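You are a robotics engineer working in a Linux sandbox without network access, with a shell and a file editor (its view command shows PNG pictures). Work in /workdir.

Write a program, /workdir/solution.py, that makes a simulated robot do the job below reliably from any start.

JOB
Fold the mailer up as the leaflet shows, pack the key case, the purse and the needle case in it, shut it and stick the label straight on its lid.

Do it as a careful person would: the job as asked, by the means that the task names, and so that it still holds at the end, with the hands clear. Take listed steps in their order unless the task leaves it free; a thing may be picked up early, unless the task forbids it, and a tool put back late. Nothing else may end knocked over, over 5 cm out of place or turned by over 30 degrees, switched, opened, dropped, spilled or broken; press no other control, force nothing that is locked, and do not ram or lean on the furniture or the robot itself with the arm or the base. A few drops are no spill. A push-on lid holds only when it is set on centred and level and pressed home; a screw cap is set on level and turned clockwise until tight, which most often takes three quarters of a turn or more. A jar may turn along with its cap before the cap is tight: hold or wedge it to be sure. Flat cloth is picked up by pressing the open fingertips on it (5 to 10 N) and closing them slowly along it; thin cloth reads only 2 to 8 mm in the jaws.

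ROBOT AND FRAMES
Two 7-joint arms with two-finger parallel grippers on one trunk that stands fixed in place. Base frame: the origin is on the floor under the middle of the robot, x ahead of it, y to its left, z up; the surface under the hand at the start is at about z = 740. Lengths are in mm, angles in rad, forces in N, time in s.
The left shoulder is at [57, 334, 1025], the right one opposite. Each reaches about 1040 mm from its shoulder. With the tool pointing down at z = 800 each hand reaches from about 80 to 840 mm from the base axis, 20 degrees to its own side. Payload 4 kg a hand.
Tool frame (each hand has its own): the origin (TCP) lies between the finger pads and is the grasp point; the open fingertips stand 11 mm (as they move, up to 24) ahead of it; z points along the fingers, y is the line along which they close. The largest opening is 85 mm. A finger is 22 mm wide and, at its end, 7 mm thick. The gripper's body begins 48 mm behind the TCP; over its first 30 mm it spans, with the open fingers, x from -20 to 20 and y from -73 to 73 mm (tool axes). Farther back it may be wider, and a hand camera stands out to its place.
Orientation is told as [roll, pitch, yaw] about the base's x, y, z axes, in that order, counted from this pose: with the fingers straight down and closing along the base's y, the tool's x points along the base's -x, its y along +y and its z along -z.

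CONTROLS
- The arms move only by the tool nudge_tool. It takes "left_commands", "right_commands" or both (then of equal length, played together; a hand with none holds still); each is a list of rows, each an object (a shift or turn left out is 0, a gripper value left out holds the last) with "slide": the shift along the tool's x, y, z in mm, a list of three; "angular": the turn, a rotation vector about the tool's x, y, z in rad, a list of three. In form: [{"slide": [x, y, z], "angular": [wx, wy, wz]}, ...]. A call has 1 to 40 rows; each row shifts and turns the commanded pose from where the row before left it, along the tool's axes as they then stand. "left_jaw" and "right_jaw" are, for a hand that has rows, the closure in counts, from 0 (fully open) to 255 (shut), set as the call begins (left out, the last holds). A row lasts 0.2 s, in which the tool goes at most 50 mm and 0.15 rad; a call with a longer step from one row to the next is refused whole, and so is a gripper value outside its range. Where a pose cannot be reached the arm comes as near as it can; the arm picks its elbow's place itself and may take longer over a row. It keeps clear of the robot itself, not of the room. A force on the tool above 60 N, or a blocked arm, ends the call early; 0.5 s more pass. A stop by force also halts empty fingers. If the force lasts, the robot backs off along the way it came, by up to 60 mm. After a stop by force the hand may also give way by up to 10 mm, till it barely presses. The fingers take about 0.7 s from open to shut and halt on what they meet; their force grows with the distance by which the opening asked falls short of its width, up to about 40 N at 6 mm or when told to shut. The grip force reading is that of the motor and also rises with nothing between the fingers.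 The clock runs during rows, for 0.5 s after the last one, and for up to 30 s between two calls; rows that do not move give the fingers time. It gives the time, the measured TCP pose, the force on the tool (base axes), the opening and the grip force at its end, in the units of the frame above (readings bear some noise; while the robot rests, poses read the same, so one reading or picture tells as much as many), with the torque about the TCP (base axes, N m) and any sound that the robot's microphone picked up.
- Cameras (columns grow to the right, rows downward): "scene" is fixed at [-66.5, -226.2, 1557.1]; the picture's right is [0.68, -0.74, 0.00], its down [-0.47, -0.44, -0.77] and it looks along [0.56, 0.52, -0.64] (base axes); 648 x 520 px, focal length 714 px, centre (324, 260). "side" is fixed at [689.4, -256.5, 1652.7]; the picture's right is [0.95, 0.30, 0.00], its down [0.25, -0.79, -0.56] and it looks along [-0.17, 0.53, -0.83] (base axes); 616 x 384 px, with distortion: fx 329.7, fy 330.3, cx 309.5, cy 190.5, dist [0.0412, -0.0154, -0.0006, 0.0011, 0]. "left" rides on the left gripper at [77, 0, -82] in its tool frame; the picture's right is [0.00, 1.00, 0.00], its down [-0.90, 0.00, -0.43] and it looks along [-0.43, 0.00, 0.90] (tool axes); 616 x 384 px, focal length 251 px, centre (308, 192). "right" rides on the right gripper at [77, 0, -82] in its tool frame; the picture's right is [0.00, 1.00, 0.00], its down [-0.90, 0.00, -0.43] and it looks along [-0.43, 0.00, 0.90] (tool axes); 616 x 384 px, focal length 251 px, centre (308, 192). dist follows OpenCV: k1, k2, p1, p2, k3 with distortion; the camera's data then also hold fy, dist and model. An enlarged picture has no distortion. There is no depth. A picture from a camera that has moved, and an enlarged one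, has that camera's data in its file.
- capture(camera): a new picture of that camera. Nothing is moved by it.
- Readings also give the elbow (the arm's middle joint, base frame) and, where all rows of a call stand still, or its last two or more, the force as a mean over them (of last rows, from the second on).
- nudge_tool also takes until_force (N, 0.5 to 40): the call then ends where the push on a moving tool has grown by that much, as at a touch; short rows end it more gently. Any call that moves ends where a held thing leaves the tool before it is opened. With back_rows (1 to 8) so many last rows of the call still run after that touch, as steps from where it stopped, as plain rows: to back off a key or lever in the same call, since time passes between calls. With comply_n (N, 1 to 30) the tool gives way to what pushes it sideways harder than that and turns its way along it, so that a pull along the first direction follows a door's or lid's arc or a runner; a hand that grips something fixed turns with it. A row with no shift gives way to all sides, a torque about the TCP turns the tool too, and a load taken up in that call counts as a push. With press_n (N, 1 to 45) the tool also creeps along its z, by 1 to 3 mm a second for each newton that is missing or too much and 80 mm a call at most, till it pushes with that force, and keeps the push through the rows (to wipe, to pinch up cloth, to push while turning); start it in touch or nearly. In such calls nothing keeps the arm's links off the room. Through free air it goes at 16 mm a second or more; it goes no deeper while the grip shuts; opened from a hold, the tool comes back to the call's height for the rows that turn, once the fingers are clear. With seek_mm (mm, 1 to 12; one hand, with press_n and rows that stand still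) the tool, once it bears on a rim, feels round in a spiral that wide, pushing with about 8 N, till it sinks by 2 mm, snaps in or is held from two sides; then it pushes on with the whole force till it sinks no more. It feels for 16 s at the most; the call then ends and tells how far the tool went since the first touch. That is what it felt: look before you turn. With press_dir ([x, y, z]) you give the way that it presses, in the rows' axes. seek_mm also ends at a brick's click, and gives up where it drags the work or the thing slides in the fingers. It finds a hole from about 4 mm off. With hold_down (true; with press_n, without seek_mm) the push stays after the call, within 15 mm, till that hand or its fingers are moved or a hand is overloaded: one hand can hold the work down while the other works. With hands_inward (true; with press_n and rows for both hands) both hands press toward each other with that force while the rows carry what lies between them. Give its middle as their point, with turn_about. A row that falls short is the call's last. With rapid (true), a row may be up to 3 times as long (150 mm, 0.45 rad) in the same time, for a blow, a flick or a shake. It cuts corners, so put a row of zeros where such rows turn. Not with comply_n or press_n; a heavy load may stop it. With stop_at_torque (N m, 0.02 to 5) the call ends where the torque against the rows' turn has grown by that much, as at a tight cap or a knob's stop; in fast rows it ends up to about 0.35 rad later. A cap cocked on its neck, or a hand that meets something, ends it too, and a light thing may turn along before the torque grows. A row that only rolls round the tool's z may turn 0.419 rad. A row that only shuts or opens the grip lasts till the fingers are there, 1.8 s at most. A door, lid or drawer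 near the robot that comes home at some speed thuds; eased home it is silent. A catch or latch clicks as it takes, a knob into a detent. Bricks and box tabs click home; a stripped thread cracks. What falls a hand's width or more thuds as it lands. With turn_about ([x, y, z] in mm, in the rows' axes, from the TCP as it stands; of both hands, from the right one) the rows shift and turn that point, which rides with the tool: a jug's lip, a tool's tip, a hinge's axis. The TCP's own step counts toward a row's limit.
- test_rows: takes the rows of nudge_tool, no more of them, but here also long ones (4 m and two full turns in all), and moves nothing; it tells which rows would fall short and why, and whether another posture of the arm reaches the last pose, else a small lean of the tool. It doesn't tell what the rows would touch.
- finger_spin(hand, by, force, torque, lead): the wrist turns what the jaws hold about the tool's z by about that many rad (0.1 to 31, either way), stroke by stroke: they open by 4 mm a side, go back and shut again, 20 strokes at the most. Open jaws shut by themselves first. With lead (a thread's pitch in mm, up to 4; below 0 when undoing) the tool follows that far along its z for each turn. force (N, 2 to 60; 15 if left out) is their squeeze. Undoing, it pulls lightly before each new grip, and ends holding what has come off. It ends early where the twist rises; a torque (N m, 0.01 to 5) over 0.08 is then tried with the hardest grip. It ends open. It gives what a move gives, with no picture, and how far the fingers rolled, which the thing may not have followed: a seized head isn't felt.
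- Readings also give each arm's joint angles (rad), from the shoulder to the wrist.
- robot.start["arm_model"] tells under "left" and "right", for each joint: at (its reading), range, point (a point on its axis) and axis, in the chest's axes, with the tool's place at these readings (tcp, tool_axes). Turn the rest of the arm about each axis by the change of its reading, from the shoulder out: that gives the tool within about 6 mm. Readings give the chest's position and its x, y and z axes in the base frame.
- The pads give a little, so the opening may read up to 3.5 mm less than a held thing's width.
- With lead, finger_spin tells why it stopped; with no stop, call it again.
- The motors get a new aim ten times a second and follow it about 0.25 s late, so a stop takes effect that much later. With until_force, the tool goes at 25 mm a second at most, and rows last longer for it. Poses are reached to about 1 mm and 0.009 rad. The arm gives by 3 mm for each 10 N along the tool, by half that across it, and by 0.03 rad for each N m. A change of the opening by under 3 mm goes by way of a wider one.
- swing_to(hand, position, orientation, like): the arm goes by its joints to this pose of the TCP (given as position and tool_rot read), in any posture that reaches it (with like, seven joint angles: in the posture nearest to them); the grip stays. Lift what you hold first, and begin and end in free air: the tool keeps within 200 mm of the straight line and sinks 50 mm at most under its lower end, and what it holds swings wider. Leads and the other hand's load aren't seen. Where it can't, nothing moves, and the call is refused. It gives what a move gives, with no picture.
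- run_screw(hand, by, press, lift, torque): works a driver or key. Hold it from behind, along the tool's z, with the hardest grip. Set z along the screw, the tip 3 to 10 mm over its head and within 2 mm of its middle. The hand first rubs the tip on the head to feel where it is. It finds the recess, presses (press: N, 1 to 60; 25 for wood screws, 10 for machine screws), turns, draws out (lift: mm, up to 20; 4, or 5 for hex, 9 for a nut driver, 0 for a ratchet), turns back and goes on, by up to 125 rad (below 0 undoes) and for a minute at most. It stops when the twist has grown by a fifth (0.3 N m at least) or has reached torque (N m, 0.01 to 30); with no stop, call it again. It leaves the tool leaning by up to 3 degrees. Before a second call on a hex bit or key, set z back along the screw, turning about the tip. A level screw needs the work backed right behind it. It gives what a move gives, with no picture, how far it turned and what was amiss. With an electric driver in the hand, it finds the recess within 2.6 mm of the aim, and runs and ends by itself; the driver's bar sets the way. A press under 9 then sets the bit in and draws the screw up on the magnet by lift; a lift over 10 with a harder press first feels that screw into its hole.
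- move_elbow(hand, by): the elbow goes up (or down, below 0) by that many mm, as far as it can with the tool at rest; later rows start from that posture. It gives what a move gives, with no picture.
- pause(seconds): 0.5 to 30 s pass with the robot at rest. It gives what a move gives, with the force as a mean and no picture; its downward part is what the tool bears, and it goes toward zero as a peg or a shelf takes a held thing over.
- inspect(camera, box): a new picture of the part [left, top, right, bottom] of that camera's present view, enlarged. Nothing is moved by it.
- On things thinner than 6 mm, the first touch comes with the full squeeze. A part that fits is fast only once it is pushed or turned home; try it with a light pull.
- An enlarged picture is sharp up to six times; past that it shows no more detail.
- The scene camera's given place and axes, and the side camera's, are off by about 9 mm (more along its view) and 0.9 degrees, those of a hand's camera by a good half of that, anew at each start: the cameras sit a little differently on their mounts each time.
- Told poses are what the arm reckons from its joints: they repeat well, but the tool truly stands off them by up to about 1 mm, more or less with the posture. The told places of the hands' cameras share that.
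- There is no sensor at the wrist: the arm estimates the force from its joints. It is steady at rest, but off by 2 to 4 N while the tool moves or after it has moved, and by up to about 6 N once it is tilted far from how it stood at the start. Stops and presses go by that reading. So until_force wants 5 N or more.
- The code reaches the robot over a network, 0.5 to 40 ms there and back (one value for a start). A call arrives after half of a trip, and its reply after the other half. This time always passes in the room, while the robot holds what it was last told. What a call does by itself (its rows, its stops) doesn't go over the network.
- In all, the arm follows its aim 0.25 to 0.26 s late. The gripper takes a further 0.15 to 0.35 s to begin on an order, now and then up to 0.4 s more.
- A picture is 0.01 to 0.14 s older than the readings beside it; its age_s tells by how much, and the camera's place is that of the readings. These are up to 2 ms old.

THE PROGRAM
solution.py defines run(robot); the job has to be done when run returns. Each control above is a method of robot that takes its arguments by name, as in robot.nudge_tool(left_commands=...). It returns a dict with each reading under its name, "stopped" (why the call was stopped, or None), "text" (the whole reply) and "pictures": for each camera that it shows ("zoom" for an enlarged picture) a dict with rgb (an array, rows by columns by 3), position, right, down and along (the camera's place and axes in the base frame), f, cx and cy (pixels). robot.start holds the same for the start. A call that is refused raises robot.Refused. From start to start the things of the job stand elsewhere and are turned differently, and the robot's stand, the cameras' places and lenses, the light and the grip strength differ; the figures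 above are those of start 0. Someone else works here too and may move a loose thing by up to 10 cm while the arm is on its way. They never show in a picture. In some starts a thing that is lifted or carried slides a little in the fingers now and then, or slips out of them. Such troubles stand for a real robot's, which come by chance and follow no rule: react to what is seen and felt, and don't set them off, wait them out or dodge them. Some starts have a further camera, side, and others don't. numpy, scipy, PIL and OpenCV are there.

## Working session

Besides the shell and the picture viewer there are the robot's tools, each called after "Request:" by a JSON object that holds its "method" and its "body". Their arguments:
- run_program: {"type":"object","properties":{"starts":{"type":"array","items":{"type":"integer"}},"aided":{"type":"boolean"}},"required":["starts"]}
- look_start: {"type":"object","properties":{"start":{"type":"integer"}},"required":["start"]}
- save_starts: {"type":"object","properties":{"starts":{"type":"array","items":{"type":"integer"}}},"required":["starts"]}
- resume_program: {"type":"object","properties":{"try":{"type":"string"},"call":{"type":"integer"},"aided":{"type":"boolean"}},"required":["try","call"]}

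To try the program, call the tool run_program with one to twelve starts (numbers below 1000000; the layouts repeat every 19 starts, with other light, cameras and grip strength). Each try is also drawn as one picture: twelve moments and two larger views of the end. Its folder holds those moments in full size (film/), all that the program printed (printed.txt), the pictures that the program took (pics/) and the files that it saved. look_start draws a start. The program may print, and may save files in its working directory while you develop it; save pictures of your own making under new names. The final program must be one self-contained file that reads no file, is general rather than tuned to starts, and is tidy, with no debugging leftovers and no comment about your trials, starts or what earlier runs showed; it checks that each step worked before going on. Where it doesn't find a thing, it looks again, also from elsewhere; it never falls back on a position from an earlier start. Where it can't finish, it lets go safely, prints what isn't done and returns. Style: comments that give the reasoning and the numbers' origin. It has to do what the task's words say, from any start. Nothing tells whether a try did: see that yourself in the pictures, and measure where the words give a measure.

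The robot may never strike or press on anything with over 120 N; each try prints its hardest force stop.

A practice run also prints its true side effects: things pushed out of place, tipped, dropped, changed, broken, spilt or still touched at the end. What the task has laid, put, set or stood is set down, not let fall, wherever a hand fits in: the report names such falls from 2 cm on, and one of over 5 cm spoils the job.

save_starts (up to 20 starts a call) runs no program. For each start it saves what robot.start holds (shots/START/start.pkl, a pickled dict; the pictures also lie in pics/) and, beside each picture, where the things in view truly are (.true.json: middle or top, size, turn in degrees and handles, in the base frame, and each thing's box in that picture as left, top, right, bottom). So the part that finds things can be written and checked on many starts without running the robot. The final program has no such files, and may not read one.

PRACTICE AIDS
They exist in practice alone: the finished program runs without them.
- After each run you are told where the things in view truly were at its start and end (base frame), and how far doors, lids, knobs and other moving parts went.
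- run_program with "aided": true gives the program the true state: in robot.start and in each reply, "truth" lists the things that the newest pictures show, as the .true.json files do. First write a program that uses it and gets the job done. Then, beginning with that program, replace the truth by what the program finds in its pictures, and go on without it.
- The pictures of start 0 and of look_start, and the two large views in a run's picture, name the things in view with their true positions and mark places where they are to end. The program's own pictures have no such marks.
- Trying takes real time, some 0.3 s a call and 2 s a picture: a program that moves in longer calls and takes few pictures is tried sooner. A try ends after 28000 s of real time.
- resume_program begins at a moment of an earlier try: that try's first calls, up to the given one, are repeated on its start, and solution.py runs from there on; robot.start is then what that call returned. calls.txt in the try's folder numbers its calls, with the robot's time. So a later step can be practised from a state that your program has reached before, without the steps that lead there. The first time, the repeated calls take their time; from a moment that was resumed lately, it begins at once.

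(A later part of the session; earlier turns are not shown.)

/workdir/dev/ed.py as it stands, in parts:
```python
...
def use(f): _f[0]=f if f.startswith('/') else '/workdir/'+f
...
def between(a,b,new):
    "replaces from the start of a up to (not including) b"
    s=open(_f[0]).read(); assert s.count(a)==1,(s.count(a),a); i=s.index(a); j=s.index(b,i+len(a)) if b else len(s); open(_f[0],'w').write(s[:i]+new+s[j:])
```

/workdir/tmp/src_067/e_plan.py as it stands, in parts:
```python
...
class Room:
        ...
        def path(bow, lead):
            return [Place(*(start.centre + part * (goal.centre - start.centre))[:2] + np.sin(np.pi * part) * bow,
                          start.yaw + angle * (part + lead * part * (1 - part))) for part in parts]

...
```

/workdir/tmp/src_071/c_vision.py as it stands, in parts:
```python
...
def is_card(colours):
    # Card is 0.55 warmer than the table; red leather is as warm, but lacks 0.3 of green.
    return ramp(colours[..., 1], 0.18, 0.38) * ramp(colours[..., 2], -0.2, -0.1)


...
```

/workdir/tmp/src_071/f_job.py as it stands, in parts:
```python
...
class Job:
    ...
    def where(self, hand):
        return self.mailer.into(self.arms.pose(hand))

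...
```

```bash
cd /workdir; for s in 62 80 67; do echo "--- $s"; sed -n '/== label_lid/,$p' runs/071_start$s/log.txt | cut -c1-260; done; for s in 78 84; do echo "--- $s"; sed -n '/== wings/,$p' runs/071_start$s/log.txt | cut -c1-260; done; echo --- 66; sed -n '/== pack_all/,$p' runs/071_start66/log.txt | cut -c1-260; cat tmp/r1.txt
```

```text
--- 62
== label_lid #479 t875 real 1806
#488 t887 again label true [587.0, 20.0, 815.0] -124.0 tilt 0 err [ 0.3 -0.9] -0
#504 t910 peeled label true [562.0, 37.0, 879.0] -121.0 tilt 37 err [ 25.3 -18. ] -3
askew (25,)
#508 t916 label_lid look at [604 242] -92 err [-2.4  1.6] -0.1 | q0.40 
label on lid [ 16.6   9.4 119. ] yaw 3.0 tilt 13 [849.0, 870.0]
FAILED #514 t929 label_lid the label is not in the hand ['label_lid:1793', 'stick:1961', 'stick:1770', 'held_label:1951', 'held_label:1750']
{'front': 85.9, 'back': 87.0, 'lid': 91.1, 'flap': 88.5, 'lo': 89.6, 'lt': 92.5, 'li': 87.9, 'lfe': 89.5, 'lbe': 89.5, 'lw': 88.1, 'ro': 89.7, 'rt': 93.9, 'ri': 86.4, 'rfe': 89.5, 'rbe': 89.6, 'rw': 88.1}
--- 80
== label_lid #504 t922 real 1901
#512 t933 again label true [727.0, -20.0, 815.0] -127.0 tilt 0 err [ 0.  -4.3] 0
#528 t957 peeled label true [706.0, -5.0, 886.0] -125.0 tilt 16 err [ 21.  -19.2] -2
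askew (25,)
#532 t962 label_lid look at [605 235] -92 err [-3.1 -0.6] 1.0 | q0.39 
label on lid [ 10.8   3.7 125. ] yaw 5.0 tilt 33 [838.0, 891.0]
FAILED #537 t974 label_lid the label is not in the hand ['label_lid:1793', 'stick:1961', 'stick:1770', 'held_label:1951', 'held_label:1750']
{'front': 85.1, 'back': 91.1, 'lid': 91.1, 'flap': 88.5, 'lo': 89.6, 'lt': 91.7, 'li': 88.7, 'lfe': 89.5, 'lbe': 89.6, 'lw': 88.1, 'ro': 89.6, 'rt': 90.3, 'ri': 90.0, 'rfe': 89.5, 'rbe': 89.6, 'rw': 88.2}
--- 67
== label_lid #517 t926 real 1884
#526 t939 again label true [672.0, -25.0, 815.0] -119.0 tilt 0 err [ 0.6 -2.6] 0
#541 t961 peeled label true [641.0, -5.0, 865.0] -116.0 tilt 57 err [ 31.6 -22.6] -3
askew (25,)
#545 t967 label_lid look at [605 235] -92 err [-2.5  0.6] 0.0 | q0.38 
held label: seen [-1.5  0.2  3.4] 3.1 true [-2.7  0.3  6. ] 3.0 tilt 29
label on lid [161.9  11.7  75. ] yaw -3.0 tilt 0 [815.0, 816.0]
OK t1028 real 2071
--- 78
== wings #403 t729 real 1487
#434 t787 wings measure at [606 235] -93 err [ 0.6 -0.5] 0.4 lid=29(nan) back=87(nan) | q0.36 
== shut #434 t787 real 1599
#441 t796 shut look at [606 235] -93 err [-0.5 -1.7] -0.1 lid=28(nan) flap=11(10) | q0.27 
#454 t830 shut measure at [608 236] -93 err [ 0.4 -1. ] 0.6 flap=63(nan) lid=26(22) | lw 87(54) rw 87(56) q0.12 
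#465 t845 shut look at [608 236] -93 err [ 0.9 -1.5] -0.2 lid=23(22) flap=70(37) | lw 87(54) rw 87(56) q0.33 <<< BAD
#469 t852 shut look at [607 239] -93 err [ 0.4 -1. ] 0.5 back=88(88) lid=22(22) | lw 87(54) rw 87(60) q0.29 
  #470 STOP stopped in row 7 (right hand): the held thing left the tool; the commanded pose is now the measured one
  #473 STOP stopped in row 8 (left hand): the arm was blocked; the commanded pose is now the measured one
FAILED #473 t868 shut a move was stopped: stopped in row 8 (left hand): the arm was blocked; the commanded pose is now the measured  ['shut:1693', 'go:1117', 'both:1133']
{'front': 85.8, 'back': 88.7, 'lid': 23.0, 'flap': 123.4, 'lo': 89.6, 'lt': 94.9, 'li': 87.0, 'lfe': 89.5, 'lbe': 89.5, 'lw': 48.1, 'ro': 89.6, 'rt': 94.9, 'ri': 85.4, 'rfe': 89.5, 'rbe': 89.5, 'rw': 54.9}
  #478 STOP stopped in row 4 (left hand): the held thing left the tool; the commanded pose is now the measured one
--- 84
== wings #417 t755 real 1505
#449 t814 wings measure at [570 183] -75 err [-63.2  46.4] -18.7 lid=39(39) back=84(nan) | q-0.39 <<< BAD
== shut #449 t814 real 1620
#456 t823 shut look at [570 183] -75 err [-60.8  21.9] -4.8 lid=38(39) flap=10(9) | q-0.30 <<< BAD
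#470 t857 shut measure at [570 183] -74 err [-60.8  25.8] -5.5 flap=91(10) lid=38(46) | q-0.13 <<< BAD
#480 t870 shut look at [558 206] -78 err [-9.4 -0.7] 3.0 lid=39(46) flap=92(10) | q-0.05 <<< BAD
#484 t876 shut look at [557 208] -78 err [2.  1.1] 1.8 back=86(87) lid=44(44) | q0.39 
#491 t900 shut measure at [557 209] -77 err [1.1 1.4] 1.6 lid=74(72) | q0.31 
FAILED #491 t900 shut the lid did not stay shut ['shut:1698']
{'front': 88.2, 'back': 91.1, 'lid': 72.2, 'flap': 10.2, 'lo': 89.6, 'lt': 90.8, 'li': 87.1, 'lfe': 89.5, 'lbe': 89.5, 'lw': 88.1, 'ro': 90.3, 'rt': 91.1, 'ri': 89.3, 'rfe': 90.0, 'rbe': 90.0, 'rw': 88.6}
  #498 STOP stopped in row 3 (right hand): the held thing left the tool; the commanded pose is now the measured one
--- 66
== pack_all #320 t607 real 1285
#325 t615 pack_all look at [501 232] -94 err [-0.2  0.5] 0.9 back=84(nan) lid=3(1) | q0.40 
#336 t633 picked lean 25 spin 90 w47.5 key case true [442.0, 617.0, 748.0] 90.0 tilt 0 err [0.5 2. ] 0
  held key case (array([-1.1, -7.6]), np.float64(-88.89642048428891)) true [ -0.3  -8.1 125. ]
#349 t654 pack_all look at [501 232] -94 err [ 0.2 -1.7] 0.8 back=83(85) | q0.36 
packed key case [-0.5  8.  11. ] yaw -89.76417137403087 tilt 0
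#360 t667 picked lean 25 spin 90 w51.8 purse true [714.0, 549.0, 749.0] -86.0 tilt 0 err [0.  2.5] -4
  #363 STOP stopped in row 6 (left hand): the held thing left the tool; the commanded pose is now the measured one
  #363 heard: thud
  held purse None true [-145.6  -12.2    9. ]
FAILED #426 t731 pack_all the purse could not be picked up ['pack_all:1376', 'pack:1945', 'pack:1346', 'pick:1934', 'pick:1283', 'attempts:25']
{'front': 84.9, 'back': 85.3, 'lid': 0.6, 'flap': 9.7, 'lo': 89.6, 'lt': 91.8, 'li': 88.5, 'lfe': 89.5, 'lbe': 89.5, 'lw': 1.3, 'ro': 89.6, 'rt': 89.0, 'ri': 90.5, 'rfe': 89.5, 'rbe': 89.5, 'rw': 0.2}
front_wall look1                   n12  mean [-1.2  0.5  0.1] sd [1.2 0.7 0.2] max [3.5 1.7 0.5]
front_wall front                   n26  mean [-1.4  0.4  0.1] sd [1.2 0.7 0.3] max [3.5 1.9 0.7] front -1..25 lfe -9..-1 rfe -13..-0
raise_lid look1                    n11  mean [1.  1.9 0.2] sd [0.9 0.6 0.2] max [2.5 2.9 0.5]
raise_lid flap                     n11  mean [1.5 1.5 0.3] sd [0.5 1.4 0.2] max [2.4 3.8 0.6] flap -1..4
raise_lid back                     n11  mean [0.7 0.1 0.2] sd [1.3 2.1 0.3] max [2.9 4.  0.9] back -3..0 lid 0..4 flap -4..1
back_wall back                     n11  mean [-0.4 -0.4  0.4] sd [1.2 1.7 0.5] max [2.5 2.5 1.1] back -3..1 lid -3..4 flap -11..3
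ear_left_back left back ear        n11  mean [ 0.3 -0.1  0.1] sd [0.7 1.  0.2] max [1.5 2.  0.3] lbe -19..-0 back -3..6
ear_left_front left front ear      n11  mean [0.4 0.8 0.1] sd [0.8 0.7 0.2] max [1.5 1.4 0.3] lfe -14..32 front -1..6
ear_right_back right back ear      n11  mean [-0.3 -0.1 -0.1] sd [0.6 0.7 0.2] max [1.2 1.4 0.4] rbe -5..1 back -3..1
ear_right_front right front ear    n13  mean [-0.1  0.5 -0. ] sd [0.6 0.5 0.1] max [1.4 1.5 0.3] rfe -13..6 front -2..2
side_wall_right look1              n10  mean [-0.7  1.  -0.2] sd [0.8 1.2 0.4] max [1.8 3.  0.9]
side_wall_right right inner        n10  mean [-0.8  0.6 -0.1] sd [1.  0.9 0.2] max [2.3 2.4 0.6] ri -6..6
side_wall_right right outer        n10  mean [-0.9  1.1 -0.2] sd [1.2 0.9 0.3] max [3.5 1.9 0.7] ri -2..16
side_walls look1                   n10  mean [-0.3  2.  -0.4] sd [0.9 1.9 1.3] max [1.7 4.8 2.6]
side_wall_left look1               n10  mean [0.2 1.2 0.4] sd [0.8 0.8 0.3] max [1.5 2.6 0.9]
side_wall_left left inner          n10  mean [0.1 0.7 0.3] sd [0.9 0.7 0.3] max [1.9 1.9 0.9] li -2..5
side_wall_left left outer          n10  mean [0.2 1.2 0.1] sd [0.5 0.5 0.3] max [1.3 2.3 0.4] li 2..15
pack_all look1                     n40  mean [ 0.4 -0.6  0.2] sd [1.2 1.1 0.4] max [3.  2.6 1.1] lid 2..3 back -3..-1
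wings lid                          n10  mean [ 0.7 -0.3  0.2] sd [1.2 1.2 0.3] max [2.9 3.  0.5] lid -1..3
shut look2                         n22  mean [-0.  -0.3  0.1] sd [1.  0.8 0.5] max [1.7 1.8 0.8] flap -5..20 lid -2..13
shut flap                          n12  mean [ 0.4 -0.3  0.2] sd [1.3 0.9 0.4] max [2.8 2.2 0.9] flap -7..4 lid -3..11
shut look1                         n10  mean [ 0.7 -0.5 -0. ] sd [1.3 0.8 0.4] max [2.9 2.1 0.6] back -2..1 lid -3..13
shut lid                           n8   mean [0.6 2.7 0.5] sd [1.4 8.  0.6] max [ 3.4 23.8  1.9] lid -3..18
label_lid look1                    n5   mean [-1.1  0.8  0.3] sd [0.6 0.7 0.3] max [1.7 1.4 0.6]
```

```bash
cd /workdir && python - <<'E'
import sys; sys.path.insert(0,'/workdir/dev')
from ed import *
use('src/c_vision.py')
between('''    step = np.where(on_card[:, None], np.abs(inside''','''    return index, normal, np.tanh''','''    light, warm, _ = np.moveaxis(inside - outside, -1, 0)
    step = np.maximum(warm / 0.45, np.where(on_card[:, None], np.abs(light) / 0.35 * is_card(outside), light / 0.9))
''')
E
ls runs/071_start62/pics | grep png | tail -9; ls runs/071_start80/pics | grep png | tail -9; ls runs/071_start67/pics | grep png | tail -6; cat dev/mont.py
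```

```text
529_left.png
542_left.png
551_left.png
559_left.png
563_left.png
569_left.png
570_scene.png
571_left.png
572_right.png
553_left.png
567_left.png
575_left.png
583_left.png
587_left.png
592_left.png
593_scene.png
594_left.png
595_right.png
581_left.png
588_left.png
597_left.png
601_left.png
606_left.png
642_left.png
import sys
from PIL import Image
# mont.py out cols scale files...
out,cols,sc=sys.argv[1],int(sys.argv[2]),float(sys.argv[3]); ims=[Image.open(f).convert('RGB') for f in sys.argv[4:]]
ims=[i.resize((int(i.width*sc),int(i.height*sc)),Image.LANCZOS) for i in ims]
w=max(i.width for i in ims); h=max(i.height for i in ims)
W=Image.new('RGB',(w*cols,h*((len(ims)+cols-1)//cols)))
for k,i in enumerate(ims): W.paste(i,((k%cols)*w,(k//cols)*h))
W.save(out)
```

```bash
cd /workdir && A=runs/071_start62/pics; B=runs/071_start80/pics; C=runs/071_start67/pics; python dev/mont.py tmp/m.png 3 0.9 $A/559_left.png $A/569_left.png $A/572_right.png $B/583_left.png $B/592_left.png $B/595_right.png $C/597_left.png $C/606_left.png $C/642_left.png
```

```text
(no output)
```

View /workdir/tmp/m.png

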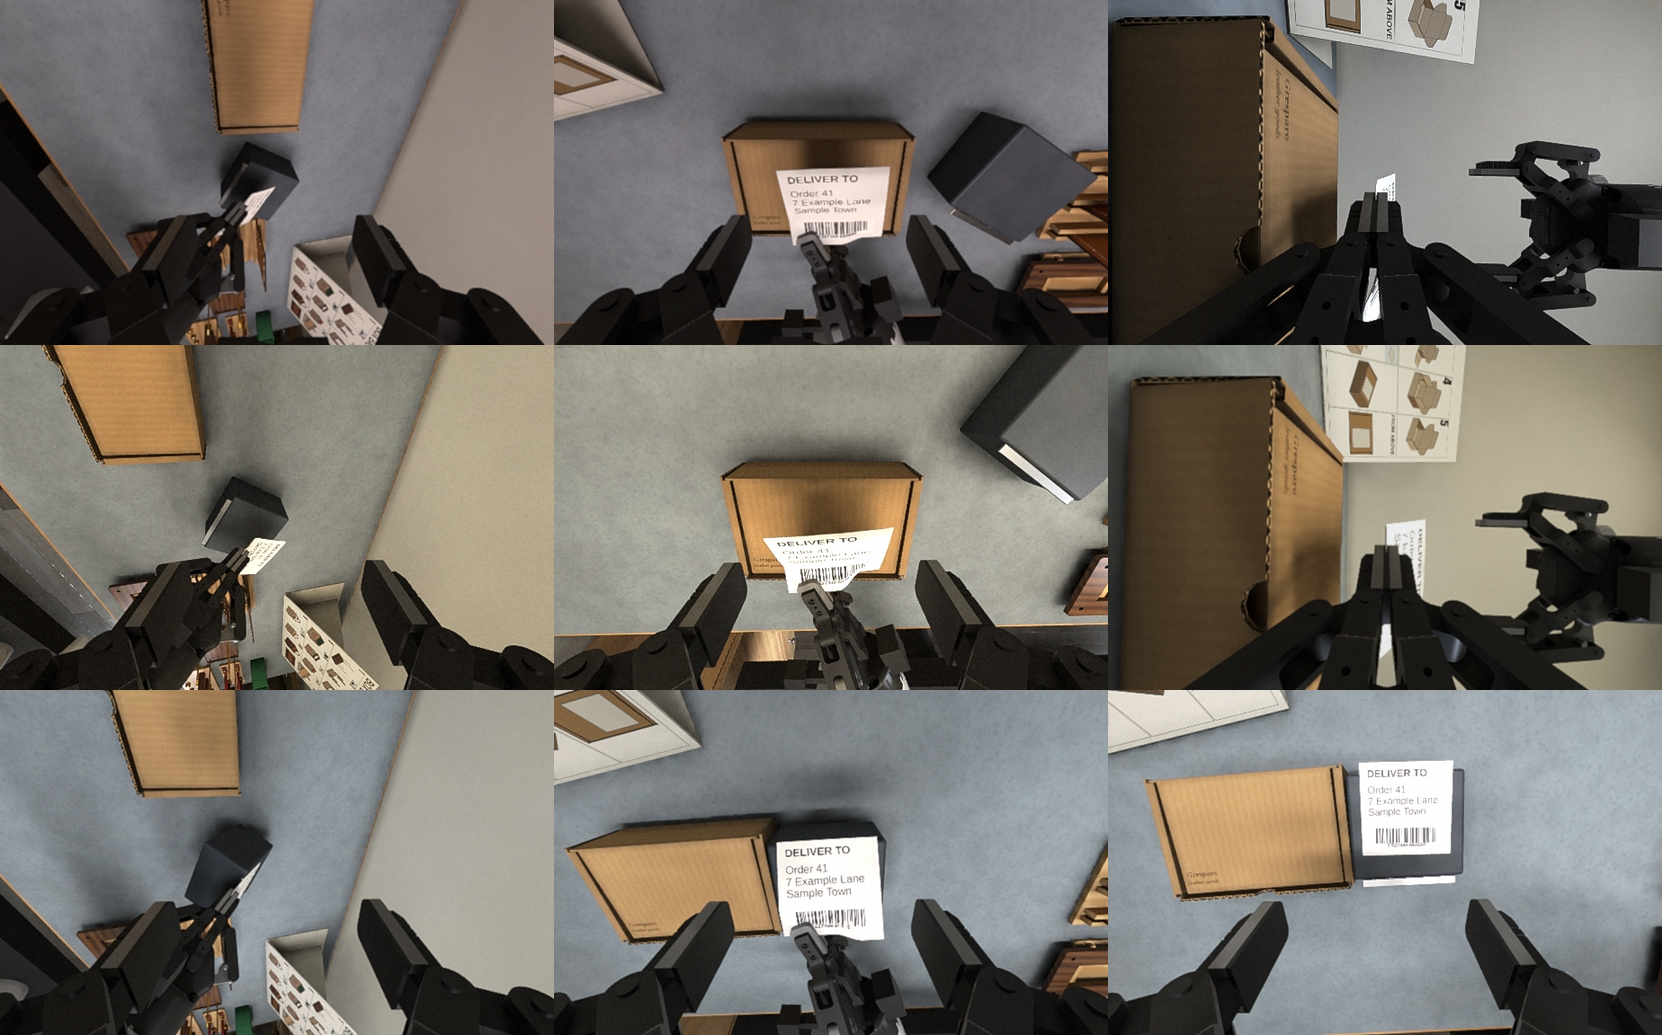

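View /workdir/runs/071_start67/film.png

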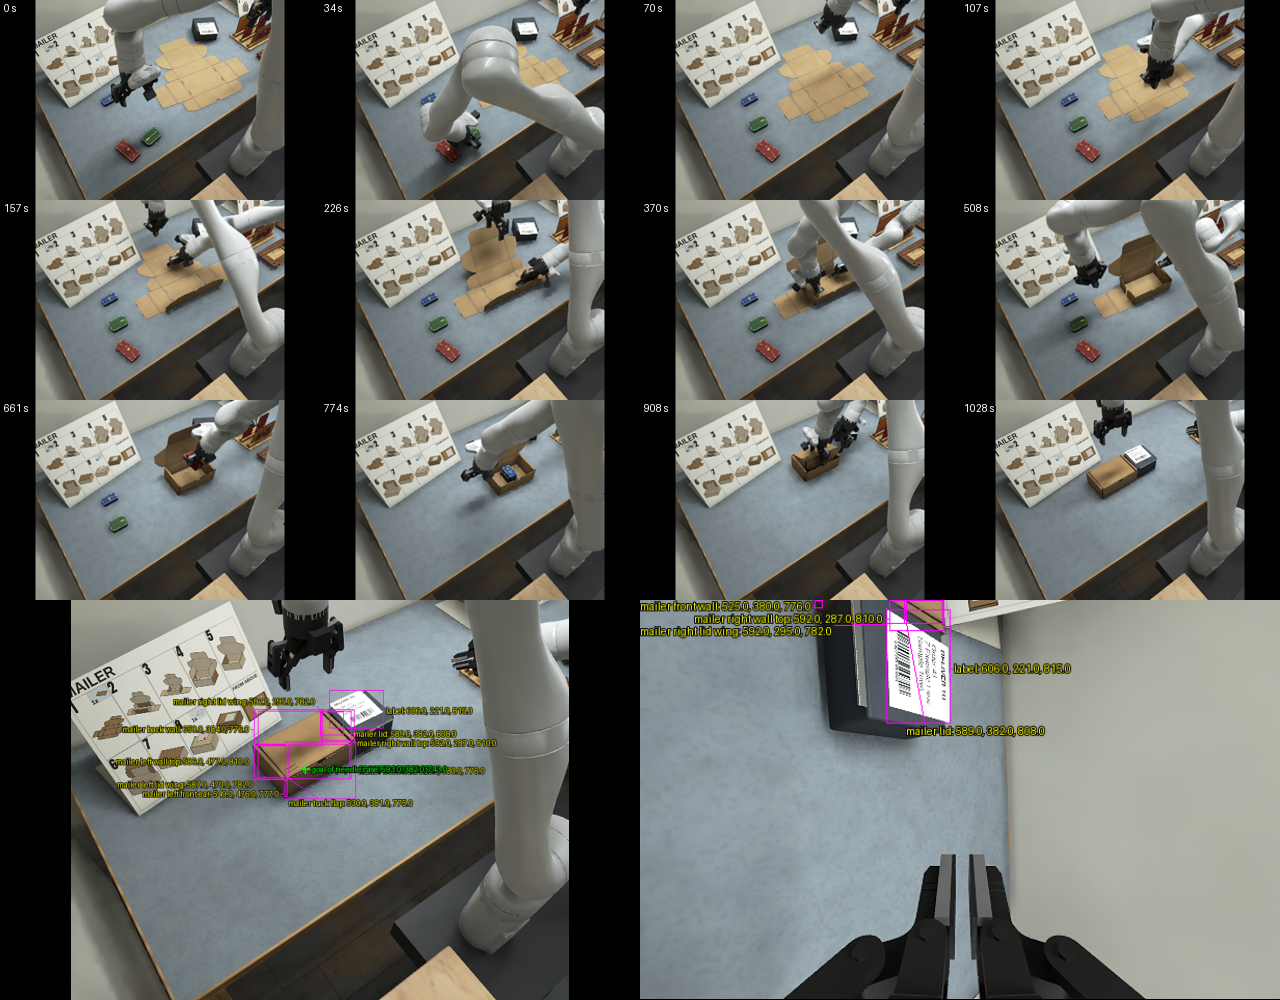

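```bash
cd /workdir; wc -l src/*; cat src/a_motion.py
```

```text
  308 src/a_motion.py
  164 src/b_model.py
  355 src/c_vision.py
  114 src/d_poses.py
  150 src/e_plan.py
  735 src/f_job.py
 1826 total
import contextlib
import itertools
import re

import cv2
import numpy as np
from scipy.spatial.transform import Rotation

HANDS = ('left', 'right')
SIDE = {'left': -1, 'right': 1}
SHOULDER = {'left': np.array([60., 327, 1025]), 'right': np.array([60., -327, 1025])}
TABLE = 740.0
TIP = 24.0            # the shut fingertips stand this far ahead of the TCP
WRIST = 331.0         # and this far ahead of the wrist
CARD = 3.0            # thickness of the board; its creases lie at half of that


class Failed(Exception):
    """A step that could not be done."""


def attempts(failure, count=3):
    """Counts the tries of a step; a loop over them that is never left early fails."""
    yield from range(count)
    raise Failed(failure)


def sind(a):
    return np.sin(np.radians(a))


def cosd(a):
    return np.cos(np.radians(a))


def vec(*a):
    return np.array(a, float)


def unit(v):
    return np.asarray(v, float) / np.linalg.norm(v)


def dot(a, b):
    return (a * b).sum(-1)


def wrap(a, period=360.0):
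    return (a + period / 2) % period - period / 2


def turn(rotvec):
    return cv2.Rodrigues(np.asarray(rotvec, float))[0]


def turn_z(a):
    return turn([0, 0, np.radians(a)])


# A pose is six numbers: where the shut fingertips are (x, y, z), how many degrees the hand
# leans from upright toward x and toward y, and the bearing of the tool's x (the camera's side).
# Poses are blended number by number, so the wrist always turns the way that is meant.

def axes_of(pose):
    return turn(np.radians([-pose[4], pose[3], 0])) @ turn_z(pose[5]) @ np.diag([1., -1, -1])


def tcp_of(pose):
    return pose[:3] - TIP * axes_of(pose)[:, 2]


def pose_from(tcp, axes, near_spin):
    up = -axes[:, 2]
    lean = up[:2] / max(np.hypot(*up[:2]), 1e-9) * np.degrees(np.arccos(np.clip(up[2], -1, 1)))
    x = turn(np.radians([lean[1], -lean[0], 0])) @ axes[:, 0]
    spin = near_spin + wrap(np.degrees(np.arctan2(x[1], x[0])) - near_spin)
    return np.r_[tcp + TIP * axes[:, 2], lean, spin]


def wrist_of(pose):
    return pose[:3] - WRIST * axes_of(pose)[:, 2]


def stretch(hand, pose):
    """How far the wrist is from the shoulder. The elbow allows 240 to 734 mm."""
    return np.linalg.norm(wrist_of(pose) - SHOULDER[hand])


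def excess(value, limit, scale):
    """A cost that is 0 up to the limit, and 1 at `scale` beyond it."""
    return (np.maximum(0.0, value - limit) / scale) ** 2


def stretch_cost(distance):
    return excess(np.abs(distance - 487), 232, 5)      # keeps 15 mm from the elbow's limits


def strain(hand, *poses):
    return sum(stretch_cost(stretch(hand, pose)) for pose in poses)


def shortening(opening):
    """How much farther back the fingertips stand than when shut: 13 mm when wide open."""
    return 13 * (opening / 85) ** 2.2


def raised(pose, dz):
    return pose + vec(0, 0, dz, 0, 0, 0)


def swung(pose, pivot, degrees):
    """The pose turned about a point by a rotation vector."""
    rotation = turn(np.radians(degrees))
    return pose_from(pivot + rotation @ (tcp_of(pose) - pivot), rotation @ axes_of(pose), pose[5])


# Corners of the shut fingers' end, from the tip, in tool axes: the pads and their backing.
TIP_CORNERS = np.array([[sx * x, sy * y, z] for x, y, z in ((11, 6.3, 0), (7, 12.5, -6.5))
                        for sx in (-1, 1) for sy in (-1, 1)])


def touching(point, normal, hold, pads_only=False):
    """The pose in which the fingers' foremost corner along `normal` lies at `point`.

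    `hold` is (lean, lean, spin). Across the normal, level, the fingers stay centred on the point.
    """
    corners = (TIP_CORNERS[:4] if pads_only else TIP_CORNERS) @ axes_of(np.r_[0, 0, 0, hold]).T
    depth = corners @ unit(normal)
    weight = np.exp((depth - depth.max()) / 0.5)
    offset = weight @ corners / weight.sum()
    offset += unit(normal) * (depth.max() - offset @ unit(normal))
    across = np.cross(normal, [0, 0, 1])
    if np.linalg.norm(across) > 1e-3:
        offset -= unit(across) * (offset @ unit(across))
    else:
        offset[:2] = 0
    return np.r_[point - offset, hold]


class Arms:
    """Both arms: turns lists of poses into the rows of nudge_tool."""

    def __init__(self, robot):
        self.robot = robot
        self.reading = robot.start
        self.heard = []
        self.ahead = {}      # what is left of the last move
        self.elbow_out = dict.fromkeys(HANDS, 0)
        self.aim = {hand: self.pose(hand, 90.0) for hand in HANDS}

    def note(self, reply):
        if 'left_position' in reply:
            self.reading = reply
        self.heard += re.findall(r'[^\n]*(?:click|thud|crack|sound)[^\n]*', reply['text'])
        return reply

    def pose(self, hand, near_spin=None):
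        axes = Rotation.from_euler('xyz', self.reading[hand + '_tool_rot']).as_matrix() @ np.diag([-1., 1, -1])
        return pose_from(np.array(self.reading[hand + '_position'], float), axes,
                         self.aim[hand][5] if near_spin is None else near_spin)

    def force(self, hand):
        return np.array(self.reading[hand + '_contact_force'], float)

    def width(self, hand):
        return self.reading[hand + '_grip_width']

    def rows(self, paths, speed, spin_rate):
        """Rows for hands that pass their n-th poses together, and the pose that each row heads for."""
        at = {hand: self.aim[hand] for hand in paths}
        rows, legs = {hand: [] for hand in paths}, []
        for leg in range(max(map(len, paths.values()))):
            goal = {hand: path[min(leg, len(path) - 1)] for hand, path in paths.items()}
            seconds = 0.0
            for hand in paths:
                change = np.abs(goal[hand] - at[hand])
                # A row turns 0.15 rad at most (43 degrees a second), a pure roll 0.419 rad.
                rate = spin_rate or (115.0 if change[:5].max() < 1e-6 else 42.0)
                seconds = max(seconds, np.linalg.norm(tcp_of(goal[hand]) - tcp_of(at[hand])) / speed,
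                              (np.hypot(*change[3:5]) + change[5]) / rate)
            count = max(1, int(np.ceil(seconds / 0.2 - 1e-6)))     # a row lasts 0.2 s
            for hand in paths:
                steps = np.linspace(at[hand], goal[hand], count + 1)
                for a, b in zip(steps, steps[1:]):
                    axes = axes_of(a)
                    rows[hand].append({'slide': (axes.T @ (tcp_of(b) - tcp_of(a))).tolist(),
                                       'angular': Rotation.from_matrix(axes.T @ axes_of(b)).as_rotvec().tolist()})
            at, legs = goal, legs + [leg] * count
        return rows, legs

    def reaches(self, hand, path):
        """Whether the arm gets to the end of the path."""
        rows = self.rows({hand: path}, speed=400, spin_rate=100)[0][hand]
        short = re.search(r'fall short: ([^(]*)', self.robot.test_rows(**{hand + '_commands': rows})['text'])
        return not short or str(len(rows)) not in re.findall(r'\d+', short[1])

    def play(self, paths, speed, spin_rate, wait, free, options):
        """Sends the rows, 40 to a call; gives why they were stopped, or None, and the poses not yet passed.

        The elbow drifts by nearly half of what the hand turns, and furniture stands beside it,
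        so a free move is cut after each 50 degrees to set it right.
        """
        rows, legs = self.rows(paths, speed, spin_rate)
        turned = np.cumsum([max(np.linalg.norm(row['angular']) for row in pair) for pair in zip(*rows.values())])
        pieces = int(np.degrees(turned[-1]) / 50) + 1 if free else 1
        cuts = sorted({*range(0, len(legs) + wait, 40), len(legs) + wait,
                       *np.searchsorted(turned, turned[-1] * np.arange(1, pieces) / pieces).tolist()})
        for first, last in zip(cuts, cuts[1:]):
            for hand in paths if free and first else ():
                self.lift_elbow(hand, inward=200)
            reply = self.note(self.robot.nudge_tool(**options, **{
                hand + '_commands': (steps + [{'slide': [0, 0, 0]}] * wait)[first:last] for hand, steps in rows.items()}))
            short = re.search(r'.*short by.*', reply['text'])
            stopped = reply['stopped'] or (short and short[0])
            if stopped:
                row = re.search(r'row (\d+)', stopped)
                leg = legs[min(first + int(row[1]), len(legs)) - 1] if row else legs[-1]
                return stopped, {hand: path[min(leg, len(path) - 1):] for hand, path in paths.items()}
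        return None, {hand: path[-1:] for hand, path in paths.items()}

    def move(self, paths, speed=200.0, spin_rate=None, jaws=None, wait=0, loaded=False, **options):
        """Moves hands along {hand: [poses]}; jaws is {hand: opening in mm}.

        The arm is soft, so under load (`loaded`) the aim, not the reading, is where the next
        move starts from. Returns why the move was stopped, or None.
        """
        for hand, opening in (jaws or {}).items():      # a count is 0.336 mm
            options[hand + '_jaw'] = int(np.clip(round((85.3 - opening) / 0.336), 0, 255)) if opening else 255
        self.ahead = {hand: [np.asarray(p, float) for p in path] for hand, path in paths.items()}
        nearest = np.inf
        for _ in range(40):
            count = max(map(len, self.ahead.values()))
            stopped, self.ahead = self.play(self.ahead, speed, spin_rate, wait, not loaded, options)
            miss = 0.0
            for hand, path in self.ahead.items():
                now = self.pose(hand, path[0][5])
                off = np.linalg.norm((now - path[0]) * (1, 1, 1, 2, 2, 2))
                self.aim[hand] = now if stopped or 'press_n' in options or (off > 2 and not loaded) else path[0]
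                miss = max(miss, off)
            if stopped and 'short by' in stopped:
                # The arm keeps heading for a pose while it gets nearer to it; within 25 mm that will do.
                if miss < nearest - 3 or max(map(len, self.ahead.values())) < count:
                    nearest = miss
                elif miss > 25:
                    return stopped
                elif count == 1:
                    return None
                else:
                    self.ahead, nearest = {hand: path[1:] or path for hand, path in self.ahead.items()}, np.inf
            elif stopped and 'left the tool' in stopped:      # card that lay against both fingers counts as held
                wait //= 2
            else:
                break
        return stopped

    def go(self, paths, **options):
        """A move that has to get through."""
        stopped = self.move(paths, **options)
        if stopped:
            raise Failed('a move was stopped: ' + stopped[:90])

    def wait(self, seconds):
        self.note(self.robot.pause(seconds=seconds))

    def lift_elbow(self, hand, inward=70):
        """The elbow drifts sideways as the wrist turns and stays there, where it may bar the other arm.

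        This takes it back up, or down to the angle in `elbow_out` once it has drifted out.
        """
        line = unit(wrist_of(self.pose(hand)) - SHOULDER[hand])
        outward = SIDE[hand] * unit(np.cross(line, [0, 0, 1]))
        upward = SIDE[hand] * np.cross(outward, line)
        out, up = np.array([outward, upward]) @ (self.reading[hand + '_elbow'] - SHOULDER[hand])
        if self.elbow_out[hand] and out > 30:
            by = (np.hypot(out, up) * cosd(self.elbow_out[hand]) - up) * upward[2]
        else:
            by = 0 if -inward < out < 70 else 300
        if abs(by) > 25:
            self.note(self.robot.move_elbow(hand=hand, by=float(by)))

    def unflip(self, hand):
        """A wrist that has gone through its straight position soon meets a joint's limit; this turns it back.

        It is done high up, with the hand nearly along the forearm, where the swing hardly moves it.
        """
        joints, here, s = self.reading[hand + '_joint angles'], self.aim[hand], SIDE[hand]
        if joints[5] > 0 and abs(joints[4]) < 1.5:
            return
        bearing = {'left': 20, 'right': 35}[hand]
        ahead = vec(cosd(bearing), sind(bearing))
        high = np.r_[SHOULDER[hand][:2] + 630 * ahead, TABLE + 445, -55 * ahead, bearing]
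        over = raised(here, max(0, TABLE + 300 - here[2]))
        self.move({hand: [over, np.r_[high[:5], here[5]]]}, speed=240)
        for attempt in attempts(f'the {hand} wrist could not be turned back', 6):      # the search for a way may fail
            spin = bearing + (0, 30, -30)[attempt % 3]
            goal = np.r_[raised(high, 15 * attempt)[:5], spin]
            angles = Rotation.from_matrix(axes_of(goal) @ np.diag([-1., 1, -1])).as_euler('xyz')
            with contextlib.suppress(self.robot.Refused):
                self.note(self.robot.swing_to(hand=hand, position=tcp_of(goal).tolist(), orientation=angles.tolist(),
                                              like=[s * float(np.radians(bearing)), 0.2, 0, 1.6, 0, 0.4, 0]))
                break
        self.aim[hand] = self.pose(hand, spin)
        self.go({hand: [np.r_[over[:5], spin]]}, speed=240)

    def press(self, hand, newtons, direction=(0, 0, -1), path=None, wait=3, **options):
        way = axes_of(self.aim[hand]).T @ unit(direction)
        return self.move({hand: path or [self.aim[hand]]}, wait=wait, press_n=newtons,
                         press_dir=way.tolist(), **options)
```

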